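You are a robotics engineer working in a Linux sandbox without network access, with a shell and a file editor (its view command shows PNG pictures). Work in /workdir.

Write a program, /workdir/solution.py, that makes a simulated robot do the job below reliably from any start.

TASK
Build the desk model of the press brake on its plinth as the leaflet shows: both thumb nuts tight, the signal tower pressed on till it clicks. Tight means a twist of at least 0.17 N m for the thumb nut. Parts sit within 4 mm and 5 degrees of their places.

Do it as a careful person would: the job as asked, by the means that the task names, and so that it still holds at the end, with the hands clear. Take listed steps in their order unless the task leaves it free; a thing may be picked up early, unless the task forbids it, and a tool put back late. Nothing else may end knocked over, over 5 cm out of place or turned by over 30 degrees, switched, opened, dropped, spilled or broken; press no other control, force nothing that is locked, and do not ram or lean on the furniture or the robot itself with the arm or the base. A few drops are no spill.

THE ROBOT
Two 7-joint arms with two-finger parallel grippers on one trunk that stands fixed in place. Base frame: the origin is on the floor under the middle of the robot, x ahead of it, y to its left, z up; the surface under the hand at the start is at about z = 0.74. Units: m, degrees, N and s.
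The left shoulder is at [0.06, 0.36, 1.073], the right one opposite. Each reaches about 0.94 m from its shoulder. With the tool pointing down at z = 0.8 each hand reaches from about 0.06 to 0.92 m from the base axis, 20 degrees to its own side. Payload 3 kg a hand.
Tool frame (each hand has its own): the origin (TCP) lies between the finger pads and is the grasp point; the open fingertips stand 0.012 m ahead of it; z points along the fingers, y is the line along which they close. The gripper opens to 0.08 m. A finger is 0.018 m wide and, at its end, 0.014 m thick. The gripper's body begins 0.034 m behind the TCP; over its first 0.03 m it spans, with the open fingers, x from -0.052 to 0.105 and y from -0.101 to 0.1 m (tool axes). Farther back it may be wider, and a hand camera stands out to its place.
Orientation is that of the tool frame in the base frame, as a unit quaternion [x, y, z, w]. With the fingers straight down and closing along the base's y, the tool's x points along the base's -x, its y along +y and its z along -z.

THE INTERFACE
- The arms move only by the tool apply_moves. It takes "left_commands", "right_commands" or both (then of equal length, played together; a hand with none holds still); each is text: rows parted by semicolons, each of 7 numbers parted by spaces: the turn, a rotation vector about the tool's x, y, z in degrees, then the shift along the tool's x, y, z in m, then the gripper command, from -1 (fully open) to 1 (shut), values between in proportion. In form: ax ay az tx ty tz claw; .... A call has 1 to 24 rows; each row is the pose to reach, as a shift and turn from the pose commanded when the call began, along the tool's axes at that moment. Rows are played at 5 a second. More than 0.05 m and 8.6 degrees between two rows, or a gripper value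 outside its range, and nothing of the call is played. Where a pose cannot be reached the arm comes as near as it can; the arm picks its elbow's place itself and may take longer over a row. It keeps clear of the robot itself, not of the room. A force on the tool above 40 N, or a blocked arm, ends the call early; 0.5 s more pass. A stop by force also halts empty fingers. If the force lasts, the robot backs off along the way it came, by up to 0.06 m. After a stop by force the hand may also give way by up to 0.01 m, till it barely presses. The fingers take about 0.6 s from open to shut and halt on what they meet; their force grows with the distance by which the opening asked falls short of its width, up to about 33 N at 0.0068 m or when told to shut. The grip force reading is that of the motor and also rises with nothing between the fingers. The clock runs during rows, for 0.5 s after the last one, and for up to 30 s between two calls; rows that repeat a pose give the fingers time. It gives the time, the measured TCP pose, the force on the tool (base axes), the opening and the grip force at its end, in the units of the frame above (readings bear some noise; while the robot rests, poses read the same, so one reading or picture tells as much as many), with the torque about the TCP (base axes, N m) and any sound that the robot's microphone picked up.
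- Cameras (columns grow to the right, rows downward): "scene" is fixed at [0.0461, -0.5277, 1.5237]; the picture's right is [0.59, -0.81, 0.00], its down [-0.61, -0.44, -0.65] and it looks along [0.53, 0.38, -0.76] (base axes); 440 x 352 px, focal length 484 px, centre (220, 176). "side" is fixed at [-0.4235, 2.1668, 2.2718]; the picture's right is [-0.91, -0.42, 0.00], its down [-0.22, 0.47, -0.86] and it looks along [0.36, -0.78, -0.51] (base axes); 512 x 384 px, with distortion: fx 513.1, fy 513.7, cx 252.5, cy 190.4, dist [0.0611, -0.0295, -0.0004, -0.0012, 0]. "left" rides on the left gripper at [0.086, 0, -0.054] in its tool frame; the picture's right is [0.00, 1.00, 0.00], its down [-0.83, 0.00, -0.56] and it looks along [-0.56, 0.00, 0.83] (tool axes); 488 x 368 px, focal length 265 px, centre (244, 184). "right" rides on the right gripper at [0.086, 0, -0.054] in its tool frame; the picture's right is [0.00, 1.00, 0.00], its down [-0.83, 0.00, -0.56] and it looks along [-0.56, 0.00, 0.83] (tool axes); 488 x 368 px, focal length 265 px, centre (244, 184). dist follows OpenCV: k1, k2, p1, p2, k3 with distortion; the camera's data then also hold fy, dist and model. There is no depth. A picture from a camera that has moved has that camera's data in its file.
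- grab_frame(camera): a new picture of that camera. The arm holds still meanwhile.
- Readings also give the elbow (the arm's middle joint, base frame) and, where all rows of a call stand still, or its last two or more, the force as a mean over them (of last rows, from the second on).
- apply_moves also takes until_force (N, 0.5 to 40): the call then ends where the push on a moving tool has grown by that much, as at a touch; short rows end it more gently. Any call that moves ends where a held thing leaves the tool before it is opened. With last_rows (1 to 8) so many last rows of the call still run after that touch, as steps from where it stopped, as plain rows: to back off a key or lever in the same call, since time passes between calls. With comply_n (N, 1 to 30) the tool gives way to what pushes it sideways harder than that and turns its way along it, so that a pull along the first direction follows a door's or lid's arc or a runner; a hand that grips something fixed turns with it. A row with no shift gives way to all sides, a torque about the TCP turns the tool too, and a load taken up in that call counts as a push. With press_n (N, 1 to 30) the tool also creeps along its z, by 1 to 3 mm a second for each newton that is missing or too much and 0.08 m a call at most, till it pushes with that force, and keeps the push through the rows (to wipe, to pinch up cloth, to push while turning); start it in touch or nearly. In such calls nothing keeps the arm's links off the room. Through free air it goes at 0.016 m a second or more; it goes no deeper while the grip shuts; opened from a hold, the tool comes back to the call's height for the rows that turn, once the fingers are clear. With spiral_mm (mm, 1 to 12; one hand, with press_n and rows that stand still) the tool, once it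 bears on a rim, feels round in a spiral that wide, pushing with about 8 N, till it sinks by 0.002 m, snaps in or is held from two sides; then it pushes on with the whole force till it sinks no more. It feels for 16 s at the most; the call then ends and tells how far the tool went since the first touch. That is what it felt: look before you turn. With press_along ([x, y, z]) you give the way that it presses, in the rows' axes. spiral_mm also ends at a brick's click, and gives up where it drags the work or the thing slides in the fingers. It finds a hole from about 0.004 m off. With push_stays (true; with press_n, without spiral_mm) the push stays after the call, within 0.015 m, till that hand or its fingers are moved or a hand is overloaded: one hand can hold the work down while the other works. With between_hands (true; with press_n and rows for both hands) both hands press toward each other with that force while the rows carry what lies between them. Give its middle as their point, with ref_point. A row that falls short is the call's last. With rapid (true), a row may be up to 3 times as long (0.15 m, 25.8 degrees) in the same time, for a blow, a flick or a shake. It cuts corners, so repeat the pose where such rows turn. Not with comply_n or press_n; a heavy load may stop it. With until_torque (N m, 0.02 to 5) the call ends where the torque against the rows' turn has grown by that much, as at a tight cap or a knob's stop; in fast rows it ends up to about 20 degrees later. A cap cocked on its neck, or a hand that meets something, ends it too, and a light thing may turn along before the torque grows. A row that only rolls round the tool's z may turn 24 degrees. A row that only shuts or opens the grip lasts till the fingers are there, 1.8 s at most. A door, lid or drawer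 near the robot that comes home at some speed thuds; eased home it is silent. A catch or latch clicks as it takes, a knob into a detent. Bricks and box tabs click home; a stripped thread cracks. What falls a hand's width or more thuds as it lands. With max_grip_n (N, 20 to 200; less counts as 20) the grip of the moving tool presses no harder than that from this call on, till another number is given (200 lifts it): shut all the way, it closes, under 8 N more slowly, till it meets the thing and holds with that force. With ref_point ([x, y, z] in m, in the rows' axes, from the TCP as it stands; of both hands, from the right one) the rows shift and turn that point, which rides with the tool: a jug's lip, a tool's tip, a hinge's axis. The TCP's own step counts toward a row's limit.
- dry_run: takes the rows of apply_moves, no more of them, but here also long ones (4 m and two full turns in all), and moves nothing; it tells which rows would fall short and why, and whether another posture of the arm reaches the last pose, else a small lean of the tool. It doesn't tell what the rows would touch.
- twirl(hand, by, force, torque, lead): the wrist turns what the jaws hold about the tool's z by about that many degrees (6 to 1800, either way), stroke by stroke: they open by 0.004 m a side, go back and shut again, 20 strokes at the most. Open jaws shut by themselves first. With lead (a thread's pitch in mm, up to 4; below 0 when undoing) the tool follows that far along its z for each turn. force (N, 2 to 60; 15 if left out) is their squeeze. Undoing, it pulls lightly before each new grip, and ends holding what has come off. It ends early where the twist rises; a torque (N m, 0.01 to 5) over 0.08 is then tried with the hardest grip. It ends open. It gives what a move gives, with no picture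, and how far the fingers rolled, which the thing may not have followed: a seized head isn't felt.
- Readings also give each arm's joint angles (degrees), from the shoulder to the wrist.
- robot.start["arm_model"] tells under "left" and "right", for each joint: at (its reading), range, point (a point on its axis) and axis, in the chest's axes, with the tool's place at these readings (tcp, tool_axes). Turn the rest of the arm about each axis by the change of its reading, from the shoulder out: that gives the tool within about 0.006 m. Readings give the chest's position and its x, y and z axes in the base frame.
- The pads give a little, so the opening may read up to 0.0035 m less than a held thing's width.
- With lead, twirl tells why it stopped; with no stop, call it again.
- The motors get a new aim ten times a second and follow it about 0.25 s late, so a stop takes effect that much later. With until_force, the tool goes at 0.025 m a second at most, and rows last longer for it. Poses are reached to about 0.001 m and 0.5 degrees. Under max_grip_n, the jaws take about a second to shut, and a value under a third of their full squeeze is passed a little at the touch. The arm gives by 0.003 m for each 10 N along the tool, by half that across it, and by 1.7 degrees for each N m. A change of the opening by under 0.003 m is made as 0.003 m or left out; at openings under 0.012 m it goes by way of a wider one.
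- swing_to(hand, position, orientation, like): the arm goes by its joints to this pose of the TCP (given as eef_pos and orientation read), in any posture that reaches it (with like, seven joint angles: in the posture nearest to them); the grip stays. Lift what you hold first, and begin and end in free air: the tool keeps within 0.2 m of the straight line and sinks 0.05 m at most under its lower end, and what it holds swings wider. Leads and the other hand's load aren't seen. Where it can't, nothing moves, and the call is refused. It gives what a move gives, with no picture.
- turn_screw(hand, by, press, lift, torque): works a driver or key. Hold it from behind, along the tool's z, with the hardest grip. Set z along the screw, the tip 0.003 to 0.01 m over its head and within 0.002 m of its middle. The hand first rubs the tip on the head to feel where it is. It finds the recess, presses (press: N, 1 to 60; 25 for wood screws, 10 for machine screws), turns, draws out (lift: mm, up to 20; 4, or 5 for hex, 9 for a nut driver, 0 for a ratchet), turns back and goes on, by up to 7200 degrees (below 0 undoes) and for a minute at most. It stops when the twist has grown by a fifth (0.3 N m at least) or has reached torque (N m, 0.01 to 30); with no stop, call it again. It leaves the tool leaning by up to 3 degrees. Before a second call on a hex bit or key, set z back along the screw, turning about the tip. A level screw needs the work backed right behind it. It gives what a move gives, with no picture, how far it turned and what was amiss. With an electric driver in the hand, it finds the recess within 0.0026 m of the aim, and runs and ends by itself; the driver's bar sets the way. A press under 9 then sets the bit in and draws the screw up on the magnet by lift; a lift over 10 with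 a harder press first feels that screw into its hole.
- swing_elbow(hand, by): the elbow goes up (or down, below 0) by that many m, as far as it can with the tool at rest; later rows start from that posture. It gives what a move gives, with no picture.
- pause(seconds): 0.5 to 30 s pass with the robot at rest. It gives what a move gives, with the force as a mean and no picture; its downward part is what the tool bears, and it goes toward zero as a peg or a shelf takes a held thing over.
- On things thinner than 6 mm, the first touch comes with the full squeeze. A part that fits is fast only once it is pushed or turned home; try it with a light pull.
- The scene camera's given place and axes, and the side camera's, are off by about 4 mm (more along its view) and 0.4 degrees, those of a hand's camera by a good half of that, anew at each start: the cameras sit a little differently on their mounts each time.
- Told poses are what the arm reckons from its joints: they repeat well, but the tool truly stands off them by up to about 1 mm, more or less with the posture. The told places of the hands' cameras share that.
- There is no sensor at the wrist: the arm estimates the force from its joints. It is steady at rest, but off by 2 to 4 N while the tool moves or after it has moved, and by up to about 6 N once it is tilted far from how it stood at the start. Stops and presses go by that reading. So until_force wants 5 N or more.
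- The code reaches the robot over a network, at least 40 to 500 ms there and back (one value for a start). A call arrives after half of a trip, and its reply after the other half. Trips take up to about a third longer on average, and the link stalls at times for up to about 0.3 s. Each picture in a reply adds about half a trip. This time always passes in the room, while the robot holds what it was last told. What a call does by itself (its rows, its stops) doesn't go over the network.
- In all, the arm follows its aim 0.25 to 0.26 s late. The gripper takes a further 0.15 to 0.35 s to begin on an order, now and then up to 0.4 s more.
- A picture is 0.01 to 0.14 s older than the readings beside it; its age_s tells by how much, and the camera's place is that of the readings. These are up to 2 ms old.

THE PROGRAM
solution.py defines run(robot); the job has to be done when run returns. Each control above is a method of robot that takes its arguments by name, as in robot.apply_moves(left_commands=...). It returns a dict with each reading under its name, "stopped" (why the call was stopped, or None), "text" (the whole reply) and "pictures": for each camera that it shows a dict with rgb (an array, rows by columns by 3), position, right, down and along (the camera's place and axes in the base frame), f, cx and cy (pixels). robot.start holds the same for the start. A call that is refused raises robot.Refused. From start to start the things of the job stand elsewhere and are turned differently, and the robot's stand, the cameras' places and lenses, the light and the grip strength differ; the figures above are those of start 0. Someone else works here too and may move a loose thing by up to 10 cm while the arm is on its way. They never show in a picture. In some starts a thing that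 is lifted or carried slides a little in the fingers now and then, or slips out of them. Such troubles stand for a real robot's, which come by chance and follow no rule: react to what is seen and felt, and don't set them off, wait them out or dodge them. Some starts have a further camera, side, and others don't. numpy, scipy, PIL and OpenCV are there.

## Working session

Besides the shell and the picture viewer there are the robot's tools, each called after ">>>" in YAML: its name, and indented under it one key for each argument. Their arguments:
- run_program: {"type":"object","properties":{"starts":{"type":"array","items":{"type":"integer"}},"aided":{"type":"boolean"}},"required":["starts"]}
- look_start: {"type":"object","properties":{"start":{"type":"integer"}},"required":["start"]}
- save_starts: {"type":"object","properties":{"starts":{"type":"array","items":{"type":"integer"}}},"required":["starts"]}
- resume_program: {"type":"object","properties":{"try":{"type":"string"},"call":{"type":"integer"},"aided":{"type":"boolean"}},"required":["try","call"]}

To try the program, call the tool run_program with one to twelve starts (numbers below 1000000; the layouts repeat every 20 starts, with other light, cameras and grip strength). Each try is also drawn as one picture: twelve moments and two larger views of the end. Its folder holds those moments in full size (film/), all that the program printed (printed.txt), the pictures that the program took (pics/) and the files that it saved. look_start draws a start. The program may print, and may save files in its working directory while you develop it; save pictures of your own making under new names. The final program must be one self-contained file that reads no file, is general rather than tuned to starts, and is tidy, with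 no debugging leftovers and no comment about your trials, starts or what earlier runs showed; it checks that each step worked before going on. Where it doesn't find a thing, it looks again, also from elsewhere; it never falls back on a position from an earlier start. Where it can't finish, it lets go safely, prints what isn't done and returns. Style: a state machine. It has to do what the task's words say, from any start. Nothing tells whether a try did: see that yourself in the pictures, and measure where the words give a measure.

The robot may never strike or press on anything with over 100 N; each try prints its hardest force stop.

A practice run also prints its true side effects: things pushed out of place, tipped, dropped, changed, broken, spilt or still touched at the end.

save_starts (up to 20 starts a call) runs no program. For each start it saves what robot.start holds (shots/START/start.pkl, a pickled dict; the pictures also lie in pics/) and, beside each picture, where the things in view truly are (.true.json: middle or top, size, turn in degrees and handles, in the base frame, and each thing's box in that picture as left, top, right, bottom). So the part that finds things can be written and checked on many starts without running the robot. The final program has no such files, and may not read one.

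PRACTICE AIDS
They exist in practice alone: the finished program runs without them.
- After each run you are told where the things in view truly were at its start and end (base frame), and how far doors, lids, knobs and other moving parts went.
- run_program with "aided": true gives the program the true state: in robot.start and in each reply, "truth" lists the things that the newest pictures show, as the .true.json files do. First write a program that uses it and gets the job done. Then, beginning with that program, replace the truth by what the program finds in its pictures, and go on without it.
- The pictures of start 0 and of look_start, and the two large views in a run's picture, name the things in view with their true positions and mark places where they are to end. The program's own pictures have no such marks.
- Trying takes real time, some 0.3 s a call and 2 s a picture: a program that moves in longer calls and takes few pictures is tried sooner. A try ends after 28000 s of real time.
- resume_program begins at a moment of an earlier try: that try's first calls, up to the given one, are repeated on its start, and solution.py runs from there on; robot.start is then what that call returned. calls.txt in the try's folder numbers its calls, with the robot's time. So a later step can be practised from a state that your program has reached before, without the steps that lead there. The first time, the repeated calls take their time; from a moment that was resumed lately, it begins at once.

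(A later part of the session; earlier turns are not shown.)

```bash
cd /workdir && cat src/c_wayward.py src/d_arm.py src/e_bench.py; ps aux | grep -v grep | grep python; wc -l /tmp/h0
```

```text
# ---------------------------------------------------------------- finding a part however it lies

def spread_evenly(weights, count):
    """Indices of so many items, each drawn as often as suits its weight."""
    return np.searchsorted(np.cumsum(weights), (np.arange(count) + 0.5) / count * weights.sum())


def floor(points, world, margin):
    """The height of the table, or of the board on it, under each point."""
    heights = np.full(points.shape[:-1], TABLE_Z)
    for thing in world:
        if thing.kind in BOARDS and thing.pose is not None:
            beyond = np.abs(apply(inverse(thing.pose), points) - thing.kind.middle) - np.ptp(thing.kind.corners, axis=0) / 2
            heights[(beyond[..., :2] < margin).all(-1)] = TABLE_Z + np.ptp(thing.kind.corners[:, 2])
    return heights


class Aspects:
    """Samples of the edges and of the surface that a kind of thing shows in each direction, from its middle."""

    DIRECTIONS = unit(BOX_LATTICE)

    def __init__(self, kind):
        colours = np.array([COLOURS.index(IN_ANY_LIGHT.get(colour, colour)) for colour in kind.colours])
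        alone, samples = [(np.eye(4), kind.prisms)], []
        for direction in self.DIRECTIONS:
            eye = kind.middle + 0.25 * direction
            points, spans = map(np.vstack, zip(*(prism.edges(eye, kind.size / 30) for prism in kind.prisms)))
            lengths = np.linalg.norm(np.cross(spans, direction), axis=1) * in_sight(points, eye, alone)
            edges = spread_evenly(lengths, 48)
            patches = spread_evenly(apparent_areas(kind.patches, kind.normals, eye) * in_sight(kind.patches, eye, alone), 32)
            samples.append((points[edges] - kind.middle, spans[edges], lengths.sum(),
                            kind.patches[patches] - kind.middle, colours[patches]))
        self.points, self.spans, self.lengths, self.patches, self.colours = map(np.array, zip(*samples))


class Novelty:
    """What a view shows that the known things don't explain."""

    def __init__(self, view, world, table):
        self.view = view
        brightness = np.log(view.image[::2, ::2].mean(2) + 3)
        flat = (2 * np.indices(brightness.shape)[::-1].reshape(2, -1).T - view.centre) / view.focal
        eye, ends = view.camera[:3, 3], apply(view.camera, np.c_[flat, np.ones(len(flat))])
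        colours = view.colours[::2, ::2]
        self.depth = ((eye[2] - TABLE_Z) / np.maximum(eye[2] - ends[:, 2], 0.01)).reshape(brightness.shape)
        spots = (eye + (ends - eye) * self.depth.reshape(-1, 1))[:, :2].reshape(*brightness.shape, 2)
        self.new = ~colours[..., COLOURS.index("wood")] & ((spots > table[0]) & (spots < table[1])).all(2)
        for frame, prisms in view.solids(world):
            for prism in prisms:
                depth = prism.meets(apply(inverse(frame), eye), apply(inverse(frame), ends)).reshape(brightness.shape)
                nearer = depth < self.depth
                self.depth[nearer] = depth[nearer]
                self.new[nearer] = ~colours[nearer, COLOURS.index(IN_ANY_LIGHT.get(prism.colour, prism.colour or "grey"))]
                if prism.colour == "light" and nearer.any():
                    self.new[nearer] |= np.abs(brightness[nearer] - np.percentile(brightness[nearer], 70)) > 0.15
        known = np.zeros(view.image.shape[:2], np.uint8)
        columns, rows = Outline([thing for thing in world if thing.pose is not None], view, world).pixels.round().T
        known[rows.astype(int), columns.astype(int)] = 1
        self.edges = edge_maps(view.image, 1 - 0.7 * cv2.dilate(known, np.ones((7, 7), np.uint8)))

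    def locate(self, local):
        """The rows and columns of points in the camera's frame, and whether each could be seen there."""
        pixels = (self.view.pixels(local) + 0.5).astype(int)
        columns, rows = (np.clip(pixels[..., axis], 0, self.edges.shape[1 - axis] - 1) for axis in (0, 1))
        inside = (columns == pixels[..., 0]) & (rows == pixels[..., 1])
        return rows, columns, inside & (local[..., 2] < self.depth[rows // 2, columns // 2] + 3 * MM)

    def paint(self, local, colours):
        """Whether each point could be seen, and how well the picture bears out something new of its colour there."""
        rows, columns, seen = self.locate(local)
        return seen, seen * self.view.colours[rows, columns, colours] * (0.6 + 0.4 * self.new[rows // 2, columns // 2])

    def evidence(self, aspects, frames):
        """For each pose of a thing's middle: all its edges, those due and those found, and its paint due and found."""
        local = inverse(self.view.camera) @ frames
        turns, shifts = local[:, :3, :3].transpose(0, 2, 1), local[:, None, :3, 3]
        side = ((turns * shifts).sum(2) @ aspects.DIRECTIONS.T).argmin(1)
        points, spans = aspects.points[side] @ turns + shifts, aspects.spans[side] @ turns
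        along = spans[..., :2] * points[..., 2:] - points[..., :2] * spans[..., 2:]
        layers = np.round(np.degrees(np.arctan2(-along[..., 0], along[..., 1])) / EDGE_ANGLES[1]).astype(int)
        rows, columns, seen = self.locate(points)
        counts = [np.ones_like(seen), seen, seen * self.edges[rows, columns, layers % len(EDGE_ANGLES)] / 255,
                  *self.paint(aspects.patches[side] @ turns + shifts, aspects.colours[side])]
        return np.array([count.mean(1) for count in counts]) * aspects.lengths[side]


class Hunt:
    """The search for a part in any pose: many guesses, of which the better ones are varied again and again."""

    def __init__(self, kind, views, world, table):
        self.kind, self.aspects, self.world = kind, Aspects(kind), world
        self.outermost = kind.corners[np.unique((Aspects.DIRECTIONS @ kind.corners.T).argmax(1))] - kind.middle
        self.novelties = [Novelty(view, world, table) for view in views]
        self.dice = np.random.default_rng(0)

    def plausibility(self, frames):
        """Falls from 1 as a pose sinks into the table or, unless it stands upright as in a slot, into a board."""
        corners = self.outermost @ frames[:, :3, :3].transpose(0, 2, 1) + frames[:, None, :3, 3]
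        sunk = np.where(frames[:, 2, 2:3] > 0.96, TABLE_Z, floor(corners, self.world, -4 * MM)) - corners[..., 2]
        return 1 / (1 + np.maximum(sunk.max(1) - 1.5 * MM, 0) / 0.008)

    def merits(self, frames):
        whole, edges_due, edges, paint_due, paint = sum(view.evidence(self.aspects, frames) for view in self.novelties)
        return ((edges + 0.03 * edges_due) / np.sqrt(edges_due + 0.5 * whole) * (paint / (paint_due + 0.1 * whole)) ** 2
                * self.plausibility(frames))

    def guesses(self, area, count=24000):
        """Poses of the middle where its colours show, half of them near an attitude in which it can rest."""
        kind, dice = self.kind, self.dice
        spots = np.c_[dice.uniform(*area, (10 * count, 2)), TABLE_Z + MODEL_HEIGHT * dice.random(10 * count) ** 2]
        colours = [colour for colour, share in Counter(self.aspects.colours.flat).items()
                   if share > 0.1 * self.aspects.colours.size]
        seen = votes = 0
        for novelty in self.novelties:
            due, found = novelty.paint(apply(inverse(novelty.view.camera), spots)[:, None], colours)
            seen, votes = seen + due[:, 0], votes + found.max(1)
        attitudes = np.array([np.eye(4)] + [turn(*fall) for fall in FALLS[kind]])
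        turns = np.zeros((2, count, 6))
        turns[0, :, 5] = dice.uniform(-np.pi, np.pi, count)
        turns[1, :, 3:] = dice.normal(size=(count, 3)) * dice.choice((0.1, 0.3, 0.6, 1.5), (count, 1))
        frames = nudge(turns[0]) @ nudge(turns[1]) @ dice.choice(attitudes, count)
        frames[:, :3, 3] = spots[spread_evenly((votes / (seen + 0.5)) ** 10, count)]
        return frames

    def likeliest(self, area):
        """The few likeliest poses of the part within an area of the table."""
        dice, herd = self.dice, self.guesses(area)
        merits = np.concatenate([self.merits(some) for some in np.array_split(herd, 12)])
        flips = np.array([np.eye(4)] * 12 + [turn(axis, 180) for axis in "xyz"])
        for size, stride in zip(np.geomspace(1500, 12, 60).astype(int), np.geomspace(0.22, 0.03, 60)):
            fittest = np.argsort(-merits)[:size]
            herd, merits, brood = herd[fittest], merits[fittest], max(1, 1200 // size)
            steps = dice.normal(size=(size * brood, 6)) * dice.uniform(0, 1.4 * stride, (size * brood, 1))
            young = np.repeat(herd, brood, 0) @ nudge(steps * np.repeat((self.kind.size / 3, 1), 3))
            young = young @ dice.choice(flips, len(young))
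            young_merits = self.merits(young)
            best = young_merits.reshape(size, brood).argmax(1) + brood * np.arange(size)
            better = young_merits[best] > merits
            herd[better], merits[better] = young[best[better]], young_merits[best[better]]
        return herd[np.argsort(-merits)[:4]] @ pose(-self.kind.middle)
# ---------------------------------------------------------------- the arms

DOWN = turn("y", 180)
LENS = pose((0.086, 0, -0.054)) @ turn("y", -34.2) @ turn("z", 90)
FULL_OPENING = 0.08
FINGERTIP = 0.012
RELEASE_ROOM = 6 * MM
UPPER_ARM, FOREARM = 0.327, 0.393


def tool(position, yaw=0.0, pitch=0.0):
    """Fingers down, the camera toward the robot at yaw 0; pitch swings the fingers away from the camera."""
    return pose(position) @ turn("z", yaw) @ turn("y", -pitch) @ DOWN


def backed(target, distance):
    return target @ shift(z=-distance)


def looking(target, distance, yaw, pitch):
    """The tool pose whose camera has the target a little above the middle of its picture."""
    result = tool((0, 0, 0), yaw, pitch)
    return pose(target - apply(result @ LENS, [0, -0.12 * distance, distance])) @ result


class Arm:
    """One arm. Its poses are true ones: what the joints tell, put right by the bias that the camera found."""

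    def __init__(self, robot, side):
        self.robot, self.side = robot, side
        self.sign = 1 if side == "left" else -1
        self.shoulder = np.add(robot.start["chest position"], robot.start["arm_model"][side]["point"][0])
        self.other = None
        self.reply = robot.start
        self.bias = np.zeros(3)
        self.mount = np.eye(4)
        self.woods = []
        self.sounds = ""
        self.commanded = self.told
        self.asked_opening = FULL_OPENING
        self.rest = tool((0.6, 0.39 * self.sign, 1.24))

    def read(self, name):
        return self.reply[f"{self.side}_{name}"]

    @property
    def told(self):
        return pose(self.read("eef_pos"), Rotation.from_quat(self.read("orientation")).as_matrix())

    @property
    def pose(self):
        return pose(self.bias) @ self.told

    @property
    def aim(self):
        return pose(self.bias) @ self.commanded

    @property
    def at_rest(self):
        return gap(self.aim, self.rest)[0] < 0.02

    def joints(self, target):
        """The elbow, standing as high as it can, the wrist, and the direction from the wrist to the tool's axis."""
        knuckle, axis, elbow = apply(target, [0, 0, -0.207]), target[:3, 2], self.shoulder
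        for _ in range(2):
            outward = unit(knuckle - elbow - (knuckle - elbow) @ axis * axis)
            line = knuckle - 0.088 * outward - self.shoulder
            length, along = np.linalg.norm(line), unit(line)
            ahead = np.clip((length ** 2 + UPPER_ARM ** 2 - FOREARM ** 2) / (2 * length), -UPPER_ARM, UPPER_ARM)
            elbow = self.shoulder + ahead * along + np.sqrt(UPPER_ARM ** 2 - ahead ** 2) * unit(UP - along[2] * along)
        return elbow, self.shoulder + line, outward

    def bulk(self, target, opening):
        """Middles and half sizes, in the tool's frame, of boxes round the fingers (six), hand, wrist and forearm."""
        half = opening / 2 / MM
        boxes = [(-10, 10, side * (half + inner), side * (half + outer), back, front) for side in (1, -1)
                 for inner, outer, back, front in ((0, 14, -6, 12), (9, 20, -16, -6), (10, 25.5, -37, -16))]
        ends = np.reshape(boxes + HAND, (-1, 3, 2)) * MM
        elbow, wrist, outward = self.joints(target)
        joints = wrist + np.vstack([np.outer([-0.06, 0.06], np.cross(target[:3, 2], outward)),
                                    np.outer([0.25, 0.5, 0.75], elbow - wrist)])
        return (np.vstack([ends.mean(2), apply(inverse(target), joints)]),
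                np.vstack([np.ptp(ends, axis=2) / 2, np.full((2, 3), 0.05), np.full((3, 3), 0.06)]))

    def hull(self, target, opening, margin=0.0):
        """Points all over the outside of those boxes, in the base frame."""
        middles, halves = self.bulk(target, opening)
        return apply(target, np.vstack(middles[:, None] + (halves[:, None] + margin) * BOX_LATTICE))

    @property
    def cloud(self):
        return self.hull(self.aim, FULL_OPENING, 0.015)

    def strain(self, target):
        """How near a pose is to the end of the arm's length or of its last joint's turn: 1 is at the end."""
        _, wrist, outward = self.joints(target)
        roll = np.degrees(np.arctan2(-outward @ target[:3, 1], -outward @ target[:3, 0]))
        stretch = np.linalg.norm(wrist - self.shoulder)
        straight = unit(wrist - self.shoulder) @ target[:3, 2]
        return max((stretch - 0.61) / 0.1, (abs(wrap(roll + 45 * self.sign)) - 110) / 45, (straight - 0.6) / 0.3, 0)

    def highest(self, target, height):
        """The pose straight above the target that is as near to the height as the arm reaches."""
        above = (raised(target, rise) for rise in np.arange(height - target[2, 3], 0, -0.01))
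        return next((top for top in above if self.strain(top) <= 1), target)

    def twist(self, target):
        """The tool's yaw, counted the way round that the last joint can go."""
        x, y = target[:2, 3] - self.shoulder[:2]
        middle = np.degrees(np.arctan2(y, x)) - 45 * self.sign
        return middle + wrap(heading(target @ DOWN) - middle)

    def path(self, start, goal, step, degrees=7.5):
        """Evenly spaced poses along a straight line, without the start."""
        ends = []
        for end in (start, goal):
            twist = self.twist(end)
            ends.append(np.r_[offset(end @ DOWN @ turn("z", -twist)), np.radians(twist)])
        change = ends[1] - ends[0]
        count = max(np.linalg.norm(change[:3]) / step, np.degrees(np.linalg.norm(change[3:])) / degrees, 1)
        between = np.linspace(ends[0], ends[1], int(np.ceil(count)) + 1)[1:]
        return [nudge(values) @ turn("z", np.degrees(values[6])) @ DOWN for values in between]

    def rows(self, poses):
        claw = 1 - 2 * self.asked_opening / FULL_OPENING
        changes = np.array([offset(inverse(self.aim) @ target) for target in poses])
        changes[:, 5] = np.unwrap(changes[:, 5])
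        text = "; ".join(" ".join(f"{value:.5f}" for value in (*np.degrees(change[3:]), *change[:3], claw))
                         for change in changes)
        return {f"{self.side}_commands": text}

    def go(self, *goals, step=0.04, hold=0, **options):
        """Moves through the goals. Tells whether the tool went all the way."""
        poses = [self.aim]
        for goal in goals:
            poses += self.path(poses[-1], goal, step)
        poses = poses[1:] + poses[-1:] * hold
        return all(self.play(poses[first:first + 24], **options) for first in range(0, len(poses), 24))

    def play(self, poses, **options):
        self.reply = self.robot.apply_moves(**self.rows(poses), **options)
        self.sounds += str(self.reply.get("heard", ""))
        self.commanded = pose(-self.bias) @ poses[-1]
        distance, angle = gap(self.commanded, self.told)
        arrived = not self.reply["stopped"] and distance < 4 * MM and angle < 3
        weight = 0.25 if arrived and "press_n" not in options else 1.0
        self.commanded = self.commanded @ nudge(weight * offset(inverse(self.commanded) @ self.told))
        return arrived

    def sweep(self, *goals, step=0.04):
        """A long move through free air. The elbow, which sags sideways over such moves, is raised after it."""
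        arrived = self.go(*goals, step=step, hold=3)
        sideways = unit(np.cross(self.joints(self.aim)[1] - self.shoulder, UP))
        if abs((self.read("elbow") - self.shoulder) @ sideways) > 0.03:
            self.reply = self.robot.swing_elbow(hand=self.side, by=0.1)
            self.go(self.aim, hold=1)
        return arrived

    def roll(self, degrees, position, rate=23.0, **options):
        """Turns the tool about its own axis on its way to a position close by. Tells whether it went all the way."""
        shares = np.linspace(0, 1, int(abs(degrees) / rate) + 2)[1:]
        return self.play([pose(share * (position - self.aim[:3, 3])) @ self.aim @ turn("z", share * degrees)
                          for share in shares], **options)

    def roll_room(self):
        """How far the last joint can turn the tool back (below 0) and on."""
        return np.array([-140, 140]) + self.sign * (self.read("joint angles")[6] + 45)

    def set_opening(self, opening):
        self.asked_opening = min(opening, FULL_OPENING)
        self.go(hold=2)

    def loosen(self, width):
        self.set_opening(max(self.read("opening"), width) + RELEASE_ROOM)

    def holds(self, width):
        return max(1.2 * MM, width - 3.6 * MM) < self.read("opening") < width + 1.5 * MM

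    def look(self):
        picture = self.robot.grab_frame(camera=self.side)["pictures"][self.side]
        return View(picture, self, self.other)
# ---------------------------------------------------------------- what stands on the table

LEAST_MATCH = 0.22
GOOD_MATCH = 0.33


class Bench:
    """Everything on the table, as far as the cameras have found it."""

    def __init__(self):
        self.plinth, self.racks, self.leaflet, self.steps = make_kit()
        self.parts = [part for step in self.steps for part in step]
        self.things = [self.plinth, *self.racks, self.leaflet, *self.parts]
        self.table = None

    @property
    def model(self):
        return self.group(self.plinth)

    def group(self, thing):
        """The thing and the parts that stand in it."""
        return [thing] + [part for part in self.parts if (self.plinth if part.fitted else part.rack) is thing]

    def obstacles(self, *without):
        return np.vstack([np.zeros((0, 3))]
                         + [thing.cloud for thing in self.things if thing.pose is not None and thing not in without])

    def outlook(self, part):
        """The obstacles as they will stand when it is the part's turn."""
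        earlier = self.parts[:self.parts.index(part)]
        return np.vstack([self.obstacles(part, *earlier)]
                         + [apply(self.plinth.pose @ other.seat, other.kind.cloud) for other in earlier])

    def put(self, thing, frame):
        thing.pose = frame
        for part in self.group(thing)[1:]:
            part.pose = None if frame is None else frame @ (part.seat if part.fitted else part.berth)

    def match(self, things, views):
        """How well the views bear the things out where they are believed to be, from 0 to 1."""
        return edge_match(things, views, self.things) * colour_match(things, views, self.things)

    def sighting(self, thing, views, frame, bounds, pivot):
        """The match and the pose of the thing as the views show it, starting from the frame."""
        self.put(thing, frame)
        align(self.group(thing), views, self.things, bounds, pivot)
        return self.match(self.group(thing), views), thing.pose

    def standing(self, thing, views, before):
        """Sightings of a thing that stands on the table, turned about as it was before if that is known."""
        kind, chart = thing.kind, Chart(views, self.things)
        resting = kind.on_table(pose(-kind.middle))
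        self.put(thing, resting)
        yaws = range(-120, -59, 4) if kind is LEAFLET else range(0, kind.symmetry or 1, 8)
        doubt = {PLINTH: 180, HOUSING: 45}.get(kind, 360)
        if before is not None:
            yaws, doubt = heading(before) + np.arange(-64, 65, 8), 360
        length, width, _ = np.ptp(thing.cloud, axis=0) / MM
        bounds = slack(4 + length / 9, 4 + width / 9, yaw=min(25, 1.5 / kind.size))
        for guess, yaw in itertools.product(chart.guesses(self.group(thing), yaws, self.table), range(0, 360, doubt)):
            pivot = guess @ turn("z", yaw)
            yield self.sighting(thing, views, pivot @ resting, bounds, pivot)
        if before is not None:
            yield self.sighting(thing, views, before, slack(12, 12, yaw=12), before)

    def astray(self, part, views, before):
        """Sightings of a part that may lie anyhow, near where it was before if that is known."""
        kind, hunt = part.kind, Hunt(part.kind, views, self.things, self.table)
        area = self.table if before is None else np.clip(before[:2, 3] + [[-0.2], [0.2]], *self.table)
        for frame in hunt.likeliest(area):
            middle, standing = frame @ pose(kind.middle), part.berth is None and kind.elevation(frame) < 3 * MM
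            if standing and lean(frame) < 8:
                frame = kind.on_table(pose(middle[:3, 3]) @ turn("z", heading(frame)) @ pose(-kind.middle))
                yield self.sighting(part, views, frame, slack(2, 2, yaw=3), frame)
            else:
                yield self.sighting(part, views, frame, slack(1, 1, 1, 1.5, 1.5, 1.5), middle)

    def search(self, thing, views, sightings, least=LEAST_MATCH):
        """Looks for the thing afresh and takes the best of its sightings. Tells whether it was found."""
        before = thing.pose
        self.put(thing, None)
        self.put(thing, max([(least, None), *sightings(thing, views, before)], key=itemgetter(0))[1])
        return thing.pose is not None

    def recognise(self, thing, views):
        """Looks for the thing near where it is believed to be. Tells whether it was found."""
        before, middle = thing.pose, thing.middle
        turns = thing.kind.turns or abs(before[2, 2]) < 0.9
        score, found = self.sighting(thing, views, before, slack(24, 24, yaw=20 * turns), pose(middle))
        if score > GOOD_MATCH and np.linalg.norm(thing.middle - middle) < 0.02 and gap(before, found)[1] < 16:
            return True
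        self.put(thing, before)
        return False

    def locate_model(self, own, witness):
        """Fits the model to the working hand's view, and the other hand's view to the model."""
        self.put(self.plinth, PLINTH.on_table(self.plinth.pose))
        align(self.model, [own, witness], self.things, slack(10, 10, yaw=5))
        if self.match(self.model, [own, witness]) < GOOD_MATCH:
            return False
        places = []
        for view in (witness, own):
            align(self.model, [view], self.things, slack(1.5, 1.5, 0.8, yaw=0.5))
            places.append(self.plinth.pose)
        witness.told_camera = places[1] @ inverse(places[0]) @ witness.told_camera
        return True

    def locate_seat(self, part, views):
        """The part's place, shifted with the play of the parts that are to bear it."""
        nominal, changes = self.plinth.pose @ part.seat, []
        for bearer in part.bearers:
            if bearer is not self.plinth:
                align([bearer], views, self.things, slack(0.6, 0.6, roll=0.6, pitch=0.6 * (bearer.kind is POST)))
            changes.append(offset(inverse(nominal) @ bearer.pose @ inverse(bearer.seat) @ part.seat))
        return nominal @ nudge(np.mean(changes, 0) * (1, 1, 0, 0, 0, 1))

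    def check_hold(self, part, views, tool_pose, swivel):
        """Finds how the part sits between the fingers, in case it has slid, or swivelled by up to so many degrees."""
        gripped, turns = part.pose, part.kind.turns
        align([part], views, self.things, slack(0.8, 0.8, 0.6, 0.5, 0.6, min(swivel, 2)), tool_pose)
        steady, score = part.pose, self.match([part], views)
        part.pose = gripped
        align([part], views, self.things, slack(14, 0.8, 28, 0.5, 25, swivel), tool_pose)
        align([part], views, self.things, slack(3, 0.5, 3, 0.3, 4, 0.3 * turns), tool_pose)
        if self.match([part], views) < score * 1.1:
            part.pose = steady

    def find_at_seat(self, part, views):
        """Finds how the part sits in or near its place on the model. Tells whether it is seen there."""
        seat, turns = self.plinth.pose @ part.seat, part.kind.turns
        part.pose = seat
        align([part], views, self.things, slack(1.2, 1.2, 0.8, 1, 1, turns))
        near, score = part.pose, self.match([part], views)
        part.pose = seat
        align([part], views, self.things, slack(10, 10, 14, 10, 10, 10 * turns))
        if self.match([part], views) < score * 1.15:
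            part.pose = near
        return self.match([part], views) > GOOD_MATCH

    def is_seated(self, part):
        misses = np.linalg.norm(apply(part.pose - self.plinth.pose @ part.seat, part.kind.corners), axis=1)
        return misses.mean() < 3.5 * MM and misses.max() < 5.5 * MM
26 /tmp/h0
```

```bash
cd /workdir && cat src/c_vision.py
```

```text
# ---------------------------------------------------------------- seeing

COLOURS = ("wood", "grey", "light", "dark", "teal", "green", "red", "yellow", "cream")
IN_ANY_LIGHT = {"light": "grey", "dark": "grey"}
EDGE_ANGLES = np.arange(0, 180, 15)


def fingers(opening):
    """The two fingers, a little oversize, in the tool's frame."""
    outline = np.array([(-1, 13), (15, 13), (15, -5), (27, -26), (27, -41), (9, -41), (9, -7), (-1, -7)])
    return [Prism("x", -11, 11, (outline + (opening / 2 / MM, 0)) * (side, 1)) for side in (1, -1)]


def hand(opening):
    return fingers(opening) + [block(*box) for box in HAND]


def colour_masks(image, woods):
    """Sorts the pixels by colour. The standard is the table's wood, whose shades in one camera gather in woods."""
    logs = np.log(cv2.GaussianBlur(image, (0, 0), 0.8) + 3)
    shades = np.dstack([logs[..., 0] - logs[..., 1], logs[..., 1] - logs[..., 2], logs[..., 1]])
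    brown = (np.abs(shades[..., 0] - 0.25) < 0.15) & (np.abs(shades[..., 1] - 0.33) < 0.17)
    woods.append(np.median(shades[brown], 0) if brown.any() else (0.2, 0.3, 4.5))
    red, yellow, light = np.moveaxis(shades - (*np.median(woods, 0)[:2], woods[-1][2]), 2, 0)
    black = (np.abs(red + 0.1) < 0.22) & (np.abs(yellow + 0.25) < 0.18) & (light < -0.7)
    grey = (np.abs(red + 0.22) < 0.1) & (np.abs(yellow + 0.31) < 0.12) | black
    masks = {"wood": (np.abs(red) < 0.07) & (np.abs(yellow) < 0.12),
             "grey": grey, "light": grey & (light > -0.6), "dark": grey & (light < -0.4),
             "teal": (red < -0.36) & (yellow < -0.2), "green": (red < -0.3) & (yellow > -0.2),
             "red": red > 0.38, "yellow": (yellow > 0.25) & (np.abs(red) < 0.38),
             "cream": (np.abs(red + 0.17) < 0.1) & (np.abs(yellow + 0.15) < 0.1)}
    return np.dstack([masks[colour] for colour in COLOURS])


def edge_strength(slope, brightness):
    contrast = (slope / (brightness + 40)) ** 2
    return contrast / (contrast + 0.05 ** 2)


def edge_maps(image, weights=1.0):
    """For each direction, how near each pixel is to a strong edge that faces that way, from 0 to 255."""
    dx, dy = (cv2.Sobel(image, -1, *order, scale=1 / 8) for order in ((1, 0), (0, 1)))
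    slope = np.sqrt((dx ** 2 + dy ** 2).sum(2))
    angle = np.arctan2(2 * (dx * dy).sum(2), (dx ** 2 - dy ** 2).sum(2)) / 2
    grid, across = np.float32(np.dstack(np.indices(slope.shape)[::-1])), np.dstack([np.cos(angle), np.sin(angle)])
    beside = np.maximum(*(cv2.remap(slope, grid + side * across, None, cv2.INTER_LINEAR) for side in (1, -1)))
    strength = np.uint8(255 * weights * (slope >= beside) * edge_strength(slope, image.mean(2)))
    sharp = strength[..., None] * (np.abs(wrap(np.degrees(angle)[..., None] - EDGE_ANGLES, 180)) < 22)
    return np.max([np.uint8(share * cv2.dilate(sharp, np.ones((size, size), np.uint8)))
                   for size, share in ((1, 1), (3, 0.75), (5, 0.45), (9, 0.28), (15, 0.16), (27, 0.08))], 0)


def in_sight(points, eye, solids):
    """Which of the points the eye sees past the solids (each a pose and its prisms)."""
    seen = np.ones(len(points), bool)
    for frame, prisms in solids:
        local, local_eye = apply(inverse(frame), points), apply(inverse(frame), eye)
        for prism in prisms:
            seen[seen] = np.isinf(prism.meets(local[seen], local_eye))
    return seen


class View:
    """A picture from a hand's camera."""

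    def __init__(self, picture, arm, other):
        self.arm, self.focal = arm, picture["f"]
        self.centre = np.array([picture["cx"], picture["cy"]]) - 0.5
        axes = np.array([picture["right"], picture["down"], picture["along"]]).T
        self.told_camera = pose(picture["position"], Rotation.from_matrix(axes).as_matrix())
        self.hands = [(arm.pose, fingers(arm.read("opening"))), (other.pose, hand(other.read("opening")))]
        self.image = cv2.GaussianBlur(picture["rgb"].astype(np.float32), (0, 0), 0.6)
        self.colours, self.edges = colour_masks(self.image, arm.woods), edge_maps(self.image)

    @property
    def camera(self):
        return pose(self.arm.bias) @ self.told_camera @ self.arm.mount

    def pixels(self, local):
        return self.centre + self.focal * local[..., :2] / np.maximum(local[..., 2:], 0.01)

    def project(self, points):
        return self.pixels(apply(inverse(self.camera), points))

    def sample(self, maps, layers, points, moves):
        """The value of each point's layer of the maps at its place in the picture, after each of the moves."""
        frames = inverse(self.camera) @ moves
        pixels = self.pixels(points @ frames[:, :3, :3].transpose(0, 2, 1) + frames[:, None, :3, 3]) + 0.5
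        columns, rows = (np.clip(pixels[..., axis], 0, maps.shape[1 - axis] - 1).astype(int) for axis in (0, 1))
        return maps[rows, columns, layers]

    def shows(self, points, world):
        """Which of the points are in the picture, hidden neither by a thing nor by a hand."""
        seen = (np.abs(self.project(points) - self.centre) < self.centre - 3).all(1)
        seen[seen] = in_sight(points[seen], self.camera[:3, 3], self.solids(world))
        return seen

    def solids(self, world):
        return self.hands + [(thing.pose, thing.kind.prisms) for thing in world if thing.pose is not None]

    def uncovered(self, world):
        """The pixels that show neither a known thing nor a finger."""
        mask = np.ones(self.image.shape[:2], np.uint8)
        for frame, prisms in self.solids(world):
            for prism in prisms:
                corners = self.project(apply(frame, prism.corners)).round().astype(np.int32)
                cv2.fillConvexPoly(mask, cv2.convexHull(corners), 0)
        return cv2.erode(mask, np.ones((5, 5), np.uint8)) > 0


class Outline:
    """The edges of some things that one view should show, and the edges that it does show near them."""

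    def __init__(self, things, view, world):
        points, spans = [], []
        for thing in things:
            eye = apply(inverse(thing.pose), view.camera[:3, 3])
            for prism in thing.kind.prisms:
                middles, pieces = prism.edges(eye, 5 * np.linalg.norm(eye - thing.kind.middle) / view.focal)
                points.append(apply(thing.pose, middles))
                spans.append(pieces @ thing.pose[:3, :3].T)
        points, spans = np.vstack(points), np.vstack(spans)
        seen = view.shows(points, world)
        self.view, self.points, self.pixels = view, points[seen], view.project(points[seen])
        self.along = (view.project(self.points + 0.1 * spans[seen]) - self.pixels) * 10
        self.across = unit(self.along)[:, ::-1] * (1, -1)
        self.weights = np.minimum(np.linalg.norm(self.along, axis=1) / 5, 2.5)

    def slopes(self, pivot):
        """By how many pixels each edge moves for a shift or turn of the things along the pivot's axes."""
        moved = [apply(pivot @ nudge(step) @ inverse(pivot), self.points) for step in np.eye(6) * 1e-5]
        return ((self.view.project(np.array(moved)) - self.pixels) * self.across).sum(2).T / 1e-5

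    def nearest(self, reach):
        """For each piece, the distance (px) and the strength of the likeliest edge on a line across it."""
        steps = np.arange(-3, 3.1, 0.5)
        line = self.pixels[:, None] + steps[:, None] * self.across[:, None]
        profile = sum(cv2.remap(self.view.image, np.float32(line + part * self.along[:, None]), None,
                                cv2.INTER_CUBIC, borderMode=cv2.BORDER_REPLICATE) for part in (-0.3, 0, 0.3)) / 3
        slope = np.linalg.norm(profile[:, 2:] - profile[:, :-2], axis=2)
        before, here, after = slope[:, :-2], slope[:, 1:-1], slope[:, 2:]
        peak = (here > before) & (here >= after)
        distances = steps[2:-2] + 0.25 * (after - before) / np.where(peak, 2 * here - before - after + 1e-6, np.inf)
        strengths = peak * edge_strength(here, profile[:, 2:-2].mean(2)) * np.exp(-2 * (distances / reach) ** 2)
        best = np.arange(len(strengths)), strengths.argmax(1)
        return distances[best], strengths[best]

    def scores(self, moves):
        """How much of the outline lies on the picture's edges after each of the moves."""
        some = slice(None, None, len(self.points) // 300 + 1)
        layers = np.round(np.degrees(np.arctan2(*self.across[some].T[::-1])) / EDGE_ANGLES[1]).astype(int)
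        found = self.view.sample(self.view.edges, layers % len(EDGE_ANGLES), self.points[some], moves)
        return found @ self.weights[some] * some.step


class Skin:
    """The patches of some things' surface that one view should show, with their colours and areas (px)."""

    def __init__(self, things, view, world):
        points = np.vstack([apply(thing.pose, thing.kind.patches) for thing in things])
        normals = np.vstack([thing.kind.normals @ thing.pose[:3, :3].T for thing in things])
        seen = view.shows(points, world)
        self.view, self.points = view, points[seen]
        self.colours = np.array([COLOURS.index(IN_ANY_LIGHT.get(colour, colour))
                                 for thing in things for colour in thing.kind.colours])[seen]
        self.areas = apparent_areas(self.points, normals[seen], view.camera[:3, 3]) * view.focal ** 2

    def scores(self, moves):
        """The area that has the right colour in the picture after each of the moves."""
        some = slice(None, None, len(self.points) // 150 + 1)
        found = self.view.sample(self.view.colours, self.colours[some], self.points[some], moves)
        return found @ self.areas[some] * self.areas.sum() / (self.areas[some].sum() + 1e-6)


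def apparent_areas(points, normals, eye):
    return np.abs(((points - eye) * normals).sum(1)) / np.linalg.norm(points - eye, axis=1) ** 3


def right_colour(skins, moves):
    return sum(skin.scores(moves) for skin in skins) / (sum(skin.areas.sum() for skin in skins) + 5)


def outlines(things, views, world):
    return [outline for outline in (Outline(things, view, world) for view in views) if len(outline.points)]


def slack(x=0.0, y=0.0, z=0.0, roll=0.0, pitch=0.0, yaw=0.0):
    """How far a thing may be from where it is believed to be, in mm and degrees along its own axes."""
    return np.r_[x * MM, y * MM, z * MM, np.radians([roll, pitch, yaw])]


def least_change(slopes, distances, weights, spread, so_far):
    """One least-squares step toward the picture's edges, drawn back to where the unknowns began."""
    scaled = slopes * spread
    normal = scaled.T @ (scaled * weights[:, None]) + np.eye(len(spread))
    return spread * np.linalg.solve(normal, scaled.T @ (weights * distances) - so_far / np.maximum(spread, 1e-9))


def evolve(merit, size=48, generations=24):
    """The six numbers from -1 to 1 of the greatest merit, by differential evolution."""
    dice = np.random.default_rng(0)
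    herd = dice.uniform(-1, 1, (600, 6)) * np.linspace(0, 1, 600)[:, None] ** 0.5
    merits = merit(herd)
    fittest = np.argsort(-merits)[:size]
    herd, merits = herd[fittest], merits[fittest]
    for _ in range(generations):
        leaders = herd[dice.choice(np.argsort(-merits)[:size // 6], size)]
        young = np.clip(herd + 0.6 * (leaders - herd + dice.permutation(herd) - dice.permutation(herd)), -1, 1)
        young_merits = merit(young)
        better = young_merits > merits
        herd[better], merits[better] = young[better], young_merits[better]
    return herd[merits.argmax()]


def align(things, views, world, bounds, pivot=None):
    """Moves the things as one body till they lie on what the pictures show.

    The bounds hold along the pivot's axes; without one, along those of the first thing.
    """
    pivot = things[0].pose if pivot is None else pivot
    first_poses = [thing.pose for thing in things]

    def moves(steps):
        return pivot @ nudge(steps) @ inverse(pivot)

    def move(step):
        for thing, first in zip(things, first_poses):
            thing.pose = moves(step) @ first

    def merit(shares):
        trials = moves(shares * bounds)
        return (sum(line.scores(trials) for line in lines) * (0.3 + right_colour(skins, trials))
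                * (1 - 0.015 * (shares[:, bounds > 0] ** 2).sum(1)))

    lines, skins = outlines(things, views, world), [Skin(things, view, world) for view in views]
    found = evolve(merit) * bounds if lines else np.zeros(6)
    for reach in (2.0, 1.5, 1.5):
        move(found)
        lines = outlines(things, views, world)
        if lines:
            distances, strengths = np.hstack([line.nearest(reach) for line in lines])
            found += least_change(np.vstack([line.slopes(pivot @ nudge(found)) for line in lines]), distances,
                                  strengths * np.concatenate([line.weights for line in lines]), bounds / 2, found)
    move(found)


def edge_match(things, views, world):
    """The share of the things' edges that the pictures bear out."""
    seen = outlines(things, views, world)
    return sum(line.weights @ line.nearest(2.0)[1] for line in seen) / (sum(line.weights.sum() for line in seen) + 3)


def colour_match(things, views, world):
    """The share of the things' surface that has the right colour in the pictures."""
    return right_colour([Skin(things, view, world) for view in views], np.eye(4)[None])[0]


def calibrate(arms, plinth, views, world):
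    """Finds how each camera sits on its hand, and each arm's bias, from views of the plinth from all round."""
    first, sightings = plinth.pose, []
    for view in views:
        plinth.pose = first
        align([plinth], [view], world, slack(8, 8, 6, yaw=1))
        align([plinth], [view], world, slack(1, 1, 2, 1, 1, 0.5))
        if edge_match([plinth], [view], world) > 0.55:
            line = Outline([plinth], view, world)
            distances, strengths = line.nearest(1.5)
            sightings.append((view, apply(inverse(plinth.pose), line.points),
                              line.pixels + line.across * distances[:, None],
                              line.across * np.sqrt(strengths * line.weights)[:, None]))
    spread = np.concatenate([slack(9, 9, yaw=3)] + [np.r_[slack(2, 2, 3, 0.3, 0.3, 0.3), [0.5 * MM] * 3]] * len(arms))

    def misfits(scaled):
        values = scaled * spread
        plinth.pose = first @ nudge(values)
        for arm, own in zip(arms, values[6:].reshape(-1, 9)):
            arm.mount, arm.bias = nudge(own), own[6:]
        return np.concatenate([scaled] + [((view.project(apply(plinth.pose, points)) - pixels) * across).sum(1)
                                          for view, points, pixels, across in sightings])

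    misfits(least_squares(misfits, np.zeros(len(spread))).x)
    return all(sum(view.arm is arm for view, *_ in sightings) >= 5 for arm in arms)


class Chart:
    """What a set of views shows of the table, apart from the things that are known, as a map from above."""

    CELL, CORNER, SHAPE = 0.003, np.array([0.2, -0.81]), (300, 540)

    def __init__(self, views, world):
        self.views = [(view, view.uncovered(world)) for view in views]
        self.places = self.CORNER + self.CELL * np.dstack(np.indices(self.SHAPE))
        self.layers = {}

    def layer(self, colour, height):
        """For each cell, the share of the views that show the colour at that height above it."""
        level = round(height / 0.006)
        if (colour, level) not in self.layers:
            votes = np.zeros((*self.SHAPE, 2), np.float32)
            for view, uncovered in self.views:
                plane = (inverse(view.camera) @ shift(*self.CORNER, TABLE_Z + level * 0.006))[:3, [1, 0, 3]]
                lens = np.array([[view.focal, 0, view.centre[0]], [0, view.focal, view.centre[1]], [0, 0, 1]])
                shown = view.colours[..., COLOURS.index(colour)] & uncovered
                votes += cv2.warpPerspective(np.float32(np.dstack([shown, uncovered])),
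                                             lens @ plane * (self.CELL, self.CELL, 1), self.SHAPE[::-1],
                                             flags=cv2.INTER_LINEAR | cv2.WARP_INVERSE_MAP)
            self.layers[colour, level] = votes[..., 0] / (votes[..., 1] + 0.2)
        return self.layers[colour, level]

    def presence(self, points, colours):
        """For each cell taken as the origin, the share of the points that are seen in their colours."""
        return sum(np.roll(self.layer(colour, point[2]), -np.round(point[:2] / self.CELL).astype(int), (0, 1))
                   for point, colour in zip(points, colours)) / len(points)

    def guesses(self, things, yaws, table, count=3):
        """The likeliest moves on the table for a group of things that stands at the base's origin."""
        points = np.vstack([apply(thing.pose, thing.kind.patches) for thing in things]) - TABLE_Z * UP
        colours = np.concatenate([thing.kind.colours for thing in things])
        areas = np.linalg.norm(np.vstack([thing.kind.normals for thing in things]), axis=1) * (points[:, 2] < 0.09)
        some = np.random.default_rng(0).choice(len(points), 70, p=areas / areas.sum())
        low, high = points.min(0) / MM - 9, points.max(0) / MM + 9
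        border = block(low[0], high[0], low[1], high[1], 0, 1)
        around = border.lift(border.rim((high - low)[:2].sum() * MM / 14)[0], 0)
        scores = np.array([self.presence(apply(turn("z", yaw), points[some]), colours[some])
                           * (0.2 + self.presence(apply(turn("z", yaw), around), ["wood"] * len(around)))
                           for yaw in yaws])
        best = scores.max(0) * ((self.places > table[0] + 0.01) & (self.places < table[1] - 0.04)).all(2)
        for _ in range(count):
            cell = np.unravel_index(best.argmax(), self.SHAPE)
            if best[cell] > 0.05:
                yield shift(*self.places[cell]) @ turn("z", yaws[scores[:, cell[0], cell[1]].argmax()])
            best[np.linalg.norm(self.places - self.places[cell], axis=2) < 0.025] = 0

    def table(self):
        """The least and the greatest x and y of the table's top."""
        wood = cv2.morphologyEx(np.uint8(self.layer("wood", 0) > 0.5), cv2.MORPH_OPEN, np.ones((9, 9), np.uint8))
        rows, columns = np.flatnonzero(wood.sum(1) > 40), np.flatnonzero(wood.sum(0) > 30)
        return self.places[rows[0], columns[0]], self.places[rows[-1], columns[-1]]
```

```bash
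cd /workdir && cat tools/cases.py tools/hunt.py; cat dev/hooks.py dev/drop2.py; wc -l tools/sim.py
```

```text
"""falls of every carried part in every layout, by the stand-in's physics"""
import sys;sys.path[:0]=['/workdir/tools']
from sim import *
import data as D
LAY={0:160,1:161,2:162,3:143,4:164,5:145,6:166,7:147,8:148,9:169,10:170,11:171,12:152,13:173,14:154,15:155,16:176,17:177,18:138,19:179}
def snap(B): return dict(table=B.table,things=[(t.pose,t.fitted,t.rack is not None,t.seat) for t in B.things])
def load(c):
    B=Bench();B.table=c['table']
    for t,(p,f,r,s) in zip(B.things,c['things']): t.pose,t.fitted,t.seat=p,f,s;t.rack=t.rack if r else None;t.fastened=f
    return B,B.things[c['i']]
def cases(): return [c for f in sorted(glob.glob('/workdir/dev/cases_*.pkl')) for c in pickle.load(open(f,'rb'))]
def thumb(B,part,txt='',extra=()):
    cam=looking(part.middle,.16+part.kind.size*.6,np.degrees(np.arctan2(*(B.plinth.middle-part.middle)[1::-1]))+50,10)@LENS
    im=np.ascontiguousarray(render(cam,[(t.pose,DRAW.get(t.kind,t.kind.prisms)) for t in B.things if t.pose is not None]+list(extra),B.table,np.random.default_rng())[45:255,130:358,::-1]);cv2.putText(im,txt,(3,14),0,.45,(255,0,0),1);return im
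def sheet(ims,k=7):
    ims=list(ims)
    while len(ims)%k: ims.append(ims[0]*0)
    cv2.imwrite('/workdir/view/v.png',np.vstack([np.hstack(ims[i:i+k]) for i in range(0,len(ims),k)]))
if __name__=='__main__':
    import mock
    out=[];rng=np.random.default_rng(int(sys.argv[1]));c0=Job.carry
    def carry(s):
        p=s.plan;part,arm,B=p.part,p.arm,s.bench;s.follow_hand();poses=[raised(arm.aim,-.02),arm.aim]
        for g in s.planner.route(arm,raised(p.goal@pose(part.kind.bypass),SLIDE)@inverse(s.in_hand),part)[0]: poses+=arm.path(poses[-1],g,.03)
        k=min(int(rng.integers(0,11)),len(poses)-2);part.pose=poses[k]@s.in_hand;at=poses[min(k+2,len(poses)-1)]
        fall(part,B.things,(poses[k+1]-poses[k])[:3,3]*5*(k>0),rng.normal(0,1,3));out.append(dict(snap(B),i=B.things.index(part),lay=lay,tool=at,side=arm.side,believed=part.kind.on_table(at@s.in_hand)))
        return c0(s)
    Job.carry=carry
    for lay in range(int(sys.argv[1]),20,2): mock.mock(LAY[lay])
    pickle.dump(out,open(f'dev/cases_{sys.argv[1]}.pkl','wb'))
"""the search on rendered falls: hunt.py SLICE"""
import sys;sys.path[:0]=['/workdir/tools']
from cases import *
def err(k,A,B): return min(np.linalg.norm(apply(a-B,k.corners),axis=1).max() for a in k.alike(A))*1e3
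def setup(c):
    r=Sim(LAY[c['lay']]);r.B,true=load(c);j=Job(r);B,part=load(c);j.bench=j.planner.bench=B;part.pose=c['believed']
    for a in j.arms:a.sweep(a.rest)
    return r,j,B,part,true
OV='ov' in sys.argv
def shots(n,c):
    r,j,B,part,true=setup(c);f=f'/tmp/shot{n}{OV}.pkl';spot=part.middle;arm=min(j.arms,key=lambda arm:arm.strain(tool(spot))-arm.sign*spot[1])
    if not os.path.exists(f):
        out=[]
        for a in j.arms: a.look=lambda a=a: out.append((a.side=='right',dict(r.r),r.picture(a.side)))
        j.overview(0) if OV else j.look_round(arm,part);pickle.dump(out,open(f,'wb'))
    V=[]
    for i,rep,pic in pickle.load(open(f,'rb')): arm=j.arms[i];arm.reply=arm.other.reply=rep;V.append(View(pic,arm,arm.other));V[-1].rgb=pic['rgb']
    return B,part,true,V
if __name__=='__main__':
    C=cases()
    for n in eval(sys.argv[1]):
        B,part,true,V=shots(n,C[n]);t=time.time();k=part.kind
        if OV: part.pose=None
        B.search(part,V,B.astray,0);sc=B.match([part],V)
        e=err(k,part.pose,true.pose);print('BAD' if e>4 else 'ok',n,k.name,'lean %.0f err %.1f d %.0f match %.2f'%(lean(true.pose),e,1e3*np.linalg.norm(part.middle-true.middle),sc),'%.1fs'%(time.time()-t),flush=True)


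# ================================================================ development hooks
import pickle as _pk, time as _time, sys as _sys, types as _types, copy as _copy, io as _io, base64 as _b64, zlib as _zl
cv2.setNumThreads(1)
np.set_printoptions(precision=2, suppress=True, linewidth=200)
_LOG = open('log.txt', 'w'); _D = _types.SimpleNamespace(n=0, job=None, views=0, truth=None, clock=0, depth=0, state=None)
_K = np.array([1e3, 1e3, 1e3, 57.3, 57.3, 57.3])
def _log(*a): print(*a, file=_LOG, flush=True)
class _P(_pk.Pickler):
    def persistent_id(s, o):
        if isinstance(o, _Spy): return ('robot', '')
        if isinstance(o, Kind): return ('g', [k for k, v in _G.items() if v is o][0])
        if isinstance(o, Enum): return (type(o).__name__, o.name)
        if isinstance(o, type) and _G.get(o.__name__) is o: return ('g', o.__name__)
class _U(_pk.Unpickler):
    def persistent_load(s, p): return _D.robot if p[0] == 'robot' else _G[p[1]] if p[0] == 'g' else _G[p[0]][p[1]]
_G = globals()
def _dumps(o):
    b = _io.BytesIO(); _P(b).dump(o); return b.getvalue()
class _Spy:
    def __init__(s, r): s.r = r; s.start = r.start; s.Refused = r.Refused
    def __getattr__(s, name):
        def call(**k):
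            _D.n += 1
            try: r = getattr(s.r, name)(**k)
            except s.Refused as e: _log('   REFUSED', name, e); raise
            _D.truth = r.pop('truth', None) or _D.truth
            if name == 'grab_frame':
                _D.views += 1
                with open('views.pkl', 'ab') as f: _pk.dump(dict(pic=r['pictures'][k['camera']], side=k['camera'], job=_dumps(_D.job), truth=_D.truth, state=_D.state, n=_D.views), f)
                _log('   #%d view %d %s' % (_D.n, _D.views, k['camera'])); return r
            side = k.get('hand') or ('left' if 'left_commands' in k else 'right'); _D.clock = r.get('clock', _D.clock)
            ex = [l[:400] for l in r['text'].split('\n') if not l.startswith(('left_', 'right_', 'left joints', 'right joints', 'chest', 'clock', 'stops so'))]
            if name == 'dry_run': _log('   dry', ex); return r
            _log('   #%d %.0fs %s' % (_D.n, _D.clock, side[0]), {a: b for a, b in k.items() if 'commands' not in a and a != 'hand'} or '', np.array(r[side + '_eef_pos']) * 1e3, 'F', np.array(r[side + '_force']), 'Mz', r[side + '_moment'][2], 'o %.1f g %.0f' % (r[side + '_opening'] * 1e3, r[side + '_grip_force']), *ex)
            return r
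        return call
def _truth_err(t):
    if not _D.truth or t.pose is None: return ''
    c = [u for u in _D.truth if u['name'].endswith(t.kind.name)]
    if not c: return ''
    u = min(c, key=lambda u: np.linalg.norm(u['centre'] - t.middle))
    return 'truth-est %s yaw %.0f tilt %s' % (t.pose[:3, :3].T @ (u['centre'] - t.middle) * 1e3, wrap(u['yaw'] + 90 * (t.kind in (FRAME, PANEL)) - heading(t.pose), t.kind.symmetry or .01), u['tilt'])
_align = align
def align(things, views, world, bounds, *a, **k):
    p = things[0].pose; r = _align(things, views, world, bounds, *a, **k)
    if not _D.depth: _log('     align', things[0].kind.name, len(things), offset(inverse(p) @ things[0].pose) * _K, 'e %.2f c %.2f' % (edge_match(things, views, world), colour_match(things, views, world)), _truth_err(things[0]))
    return r
def _quiet(f, say):
    def g(*a, **k):
        _D.depth += 1; t = _time.process_time(); r = f(*a, **k); _D.depth -= 1; _log('    ', say(r, *a), '%.1fs' % (_time.process_time() - t)); return r
    return g
Bench.search = _quiet(Bench.search, lambda r, b, t, v, *a: 'search %s %s' % (t.kind.name, (t.middle, round(heading(t.pose)), t.pose[2, :3], round(b.match(b.group(t), v), 2), _truth_err(t)) if r else None))
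calibrate = _quiet(calibrate, lambda r, arms, *a: 'calibrate %s %s' % (r, [str(np.r_[offset(x.mount) * _K, x.bias * 1e3]) for x in arms]))
_play = Arm.play
def _play2(s, poses, **k):
    r = _play(s, poses, **k); _log('        err', (s.pose - poses[-1])[:3, 3] * 1e3, 'q', np.round(s.read('joint angles')).astype(int), 'elb', np.array(s.read('elbow')), '' if r else 'NOT ARRIVED'); return r
Arm.play = _play2
def _wrap(name):
    f = getattr(Job, name)
    def g(s):
        _D.job = s; _D.state = name; p = s.plan
        if name == 'choose' and _STOP(s): name2 = 'finish'; _log('STOP'); open('ck_%d.pkl' % _D.n, 'wb').write(_dumps(s)); return State.FINISH
        if name in ('choose', 'aim', 'finish', 'tighten', 'press', 'search'): open('ck_%d.pkl' % _D.n, 'wb').write(_dumps(s))
        d = ''
        if name == 'approach': d = '%s %s %s cost %.1f pitch %.0f grip %s' % (p.purpose.name, p.part.kind.name, p.arm.side, p.cost, lean(p.start @ p.reach @ DOWN), p.grip[:3, 3] * 1e3)
        elif name == 'search': d = s.sought.kind.name
        elif p and name != 'choose': d = p.part.kind.name
        _log(name.upper(), d, '@%d t=%.0f cpu=%.0f' % (_D.n, _D.clock, _time.process_time()))
        return f(s)
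    setattr(Job, name, g)
for _s in State:
    if _s.name != 'DONE': _wrap(_s.name.lower())
_STOP = lambda job: False
_CK = None
def run(robot):
    _D.robot = r = _Spy(robot)
    if _CK:
        _D.n = _CK[0]; job = _U(_io.BytesIO(_zl.decompress(_b64.b64decode(_CK[1])))).load(); state = State[_CK[2]]
        for k, v in vars(Job(r)).items(): vars(job).setdefault(k, v)
    else: job, state = Job(r), State.SURVEY
    job.run(state)

# ---- practice: let parts go early on their way
_rng = np.random.default_rng(); _S = _types.SimpleNamespace(todo=None, dropped=set(), searches=0)
_PL = {0: [0.579, -0.025], 1: [0.573, -0.079], 2: [0.63, -0.026], 3: [0.804, -0.03], 4: [0.669, -0.057], 5: [0.664, 0.049], 6: [0.662, -0.014], 7: [0.661, 0.113], 8: [0.708, 0.023], 9: [0.682, 0.009], 10: [0.682, 0.004], 11: [0.597, 0.01], 12: [0.707, -0.079], 13: [0.579, -0.05], 14: [0.747, 0.01], 15: [0.617, -0.003], 16: [0.684, -0.029], 17: [0.678, 0.089], 18: [0.597, -0.04], 19: [0.658, -0.05]}
_GROUP = {0: 0, 1: 0, 2: 0, 4: 1, 6: 1, 9: 1, 10: 2, 11: 2, 13: 2, 16: 3, 17: 3, 18: 3}
_SCRIPTS = ['GAUGE! BED! FRAME! FRAME! POST!', 'FRAME! FRAME! POST! POST! PANEL! COVER!', 'GAUGE BED FRAME FRAME RAM! TIE_BAR! POST!', 'FRAME FRAME POST POST PANEL! COVER!']
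_LIMIT = 690
_choose0, _carry0, _search0 = Job.choose, Job.carry, Job.search
def _choose(s):
    _D.job = s; b = s.bench; open('ck_%d.pkl' % _D.n, 'wb').write(_dumps(s)); _log('CHOOSE @%d t=%.0f' % (_D.n, _D.clock))
    if _S.todo is None:
        lay = min(_PL, key=lambda k: np.linalg.norm(b.plinth.middle[:2] - _PL[k])); _S.todo = _SCRIPTS[_GROUP.get(lay, 0)].split(); _S.part = None; _S.gone = set()
    while _S.todo and _D.clock < _LIMIT:
        kind = _G[_S.todo[0].rstrip('!')]
        parts = [_S.part] if _S.part else [p for p in b.parts if p.kind is kind and not p.fitted and p not in _S.gone]
        if parts and not parts[0].fitted and all(p.pose is not None for p in parts) and _S.searches < 6 and all(x.fitted or x is b.plinth for x in parts[0].bearers):
            s.planner.handy = set(b.parts) - {_S.part}
            t = _time.process_time(); s.plan = s.planner.next_plan(parts); _log('     planned in %.1fs' % (_time.process_time() - t))
            if s.plan and s.may_try(s.plan.part, _TRIES): _S.part = s.plan.part; return State.APPROACH
        if not (parts and parts[0].fitted): _log('GIVEUP %s @%d' % (kind.name, _D.n)); _S.gone.add(_S.part)
        _S.todo.pop(0); _S.part = None; _S.searches = 0
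    return State.FINISH
_TRIES = 4
Planner.overreach = lambda s, p: 0
def _search(s):
    _S.searches += 1
    return _search0(s) if _S.searches < 6 and (s.sought.pose is not None or _S.searches < 3) else State.CHOOSE
def _carry(s):
    p = s.plan; part = p.part; arm = p.arm
    if part in _S.dropped or not _S.todo[0].endswith('!'): return _carry0(s)
    _S.dropped.add(part); s.follow_hand(); _log('DROP', part.kind.name, '@%d' % _D.n)
    poses = [arm.aim]
    for g in s.planner.route(arm, raised(p.goal @ pose(part.kind.bypass), SLIDE) @ inverse(s.in_hand), part)[0]: poses += arm.path(poses[-1], g, .03)
    k = min(int(_rng.integers(2, 10)), len(poses) - 4)
    arm.play(poses[1:k + 1]); arm.asked_opening = p.width + .02; arm.play(poses[k + 1:k + 4])
    return s.lost()
Job.choose, Job.carry, Job.search = _choose, _carry, _search
133 tools/sim.py
```

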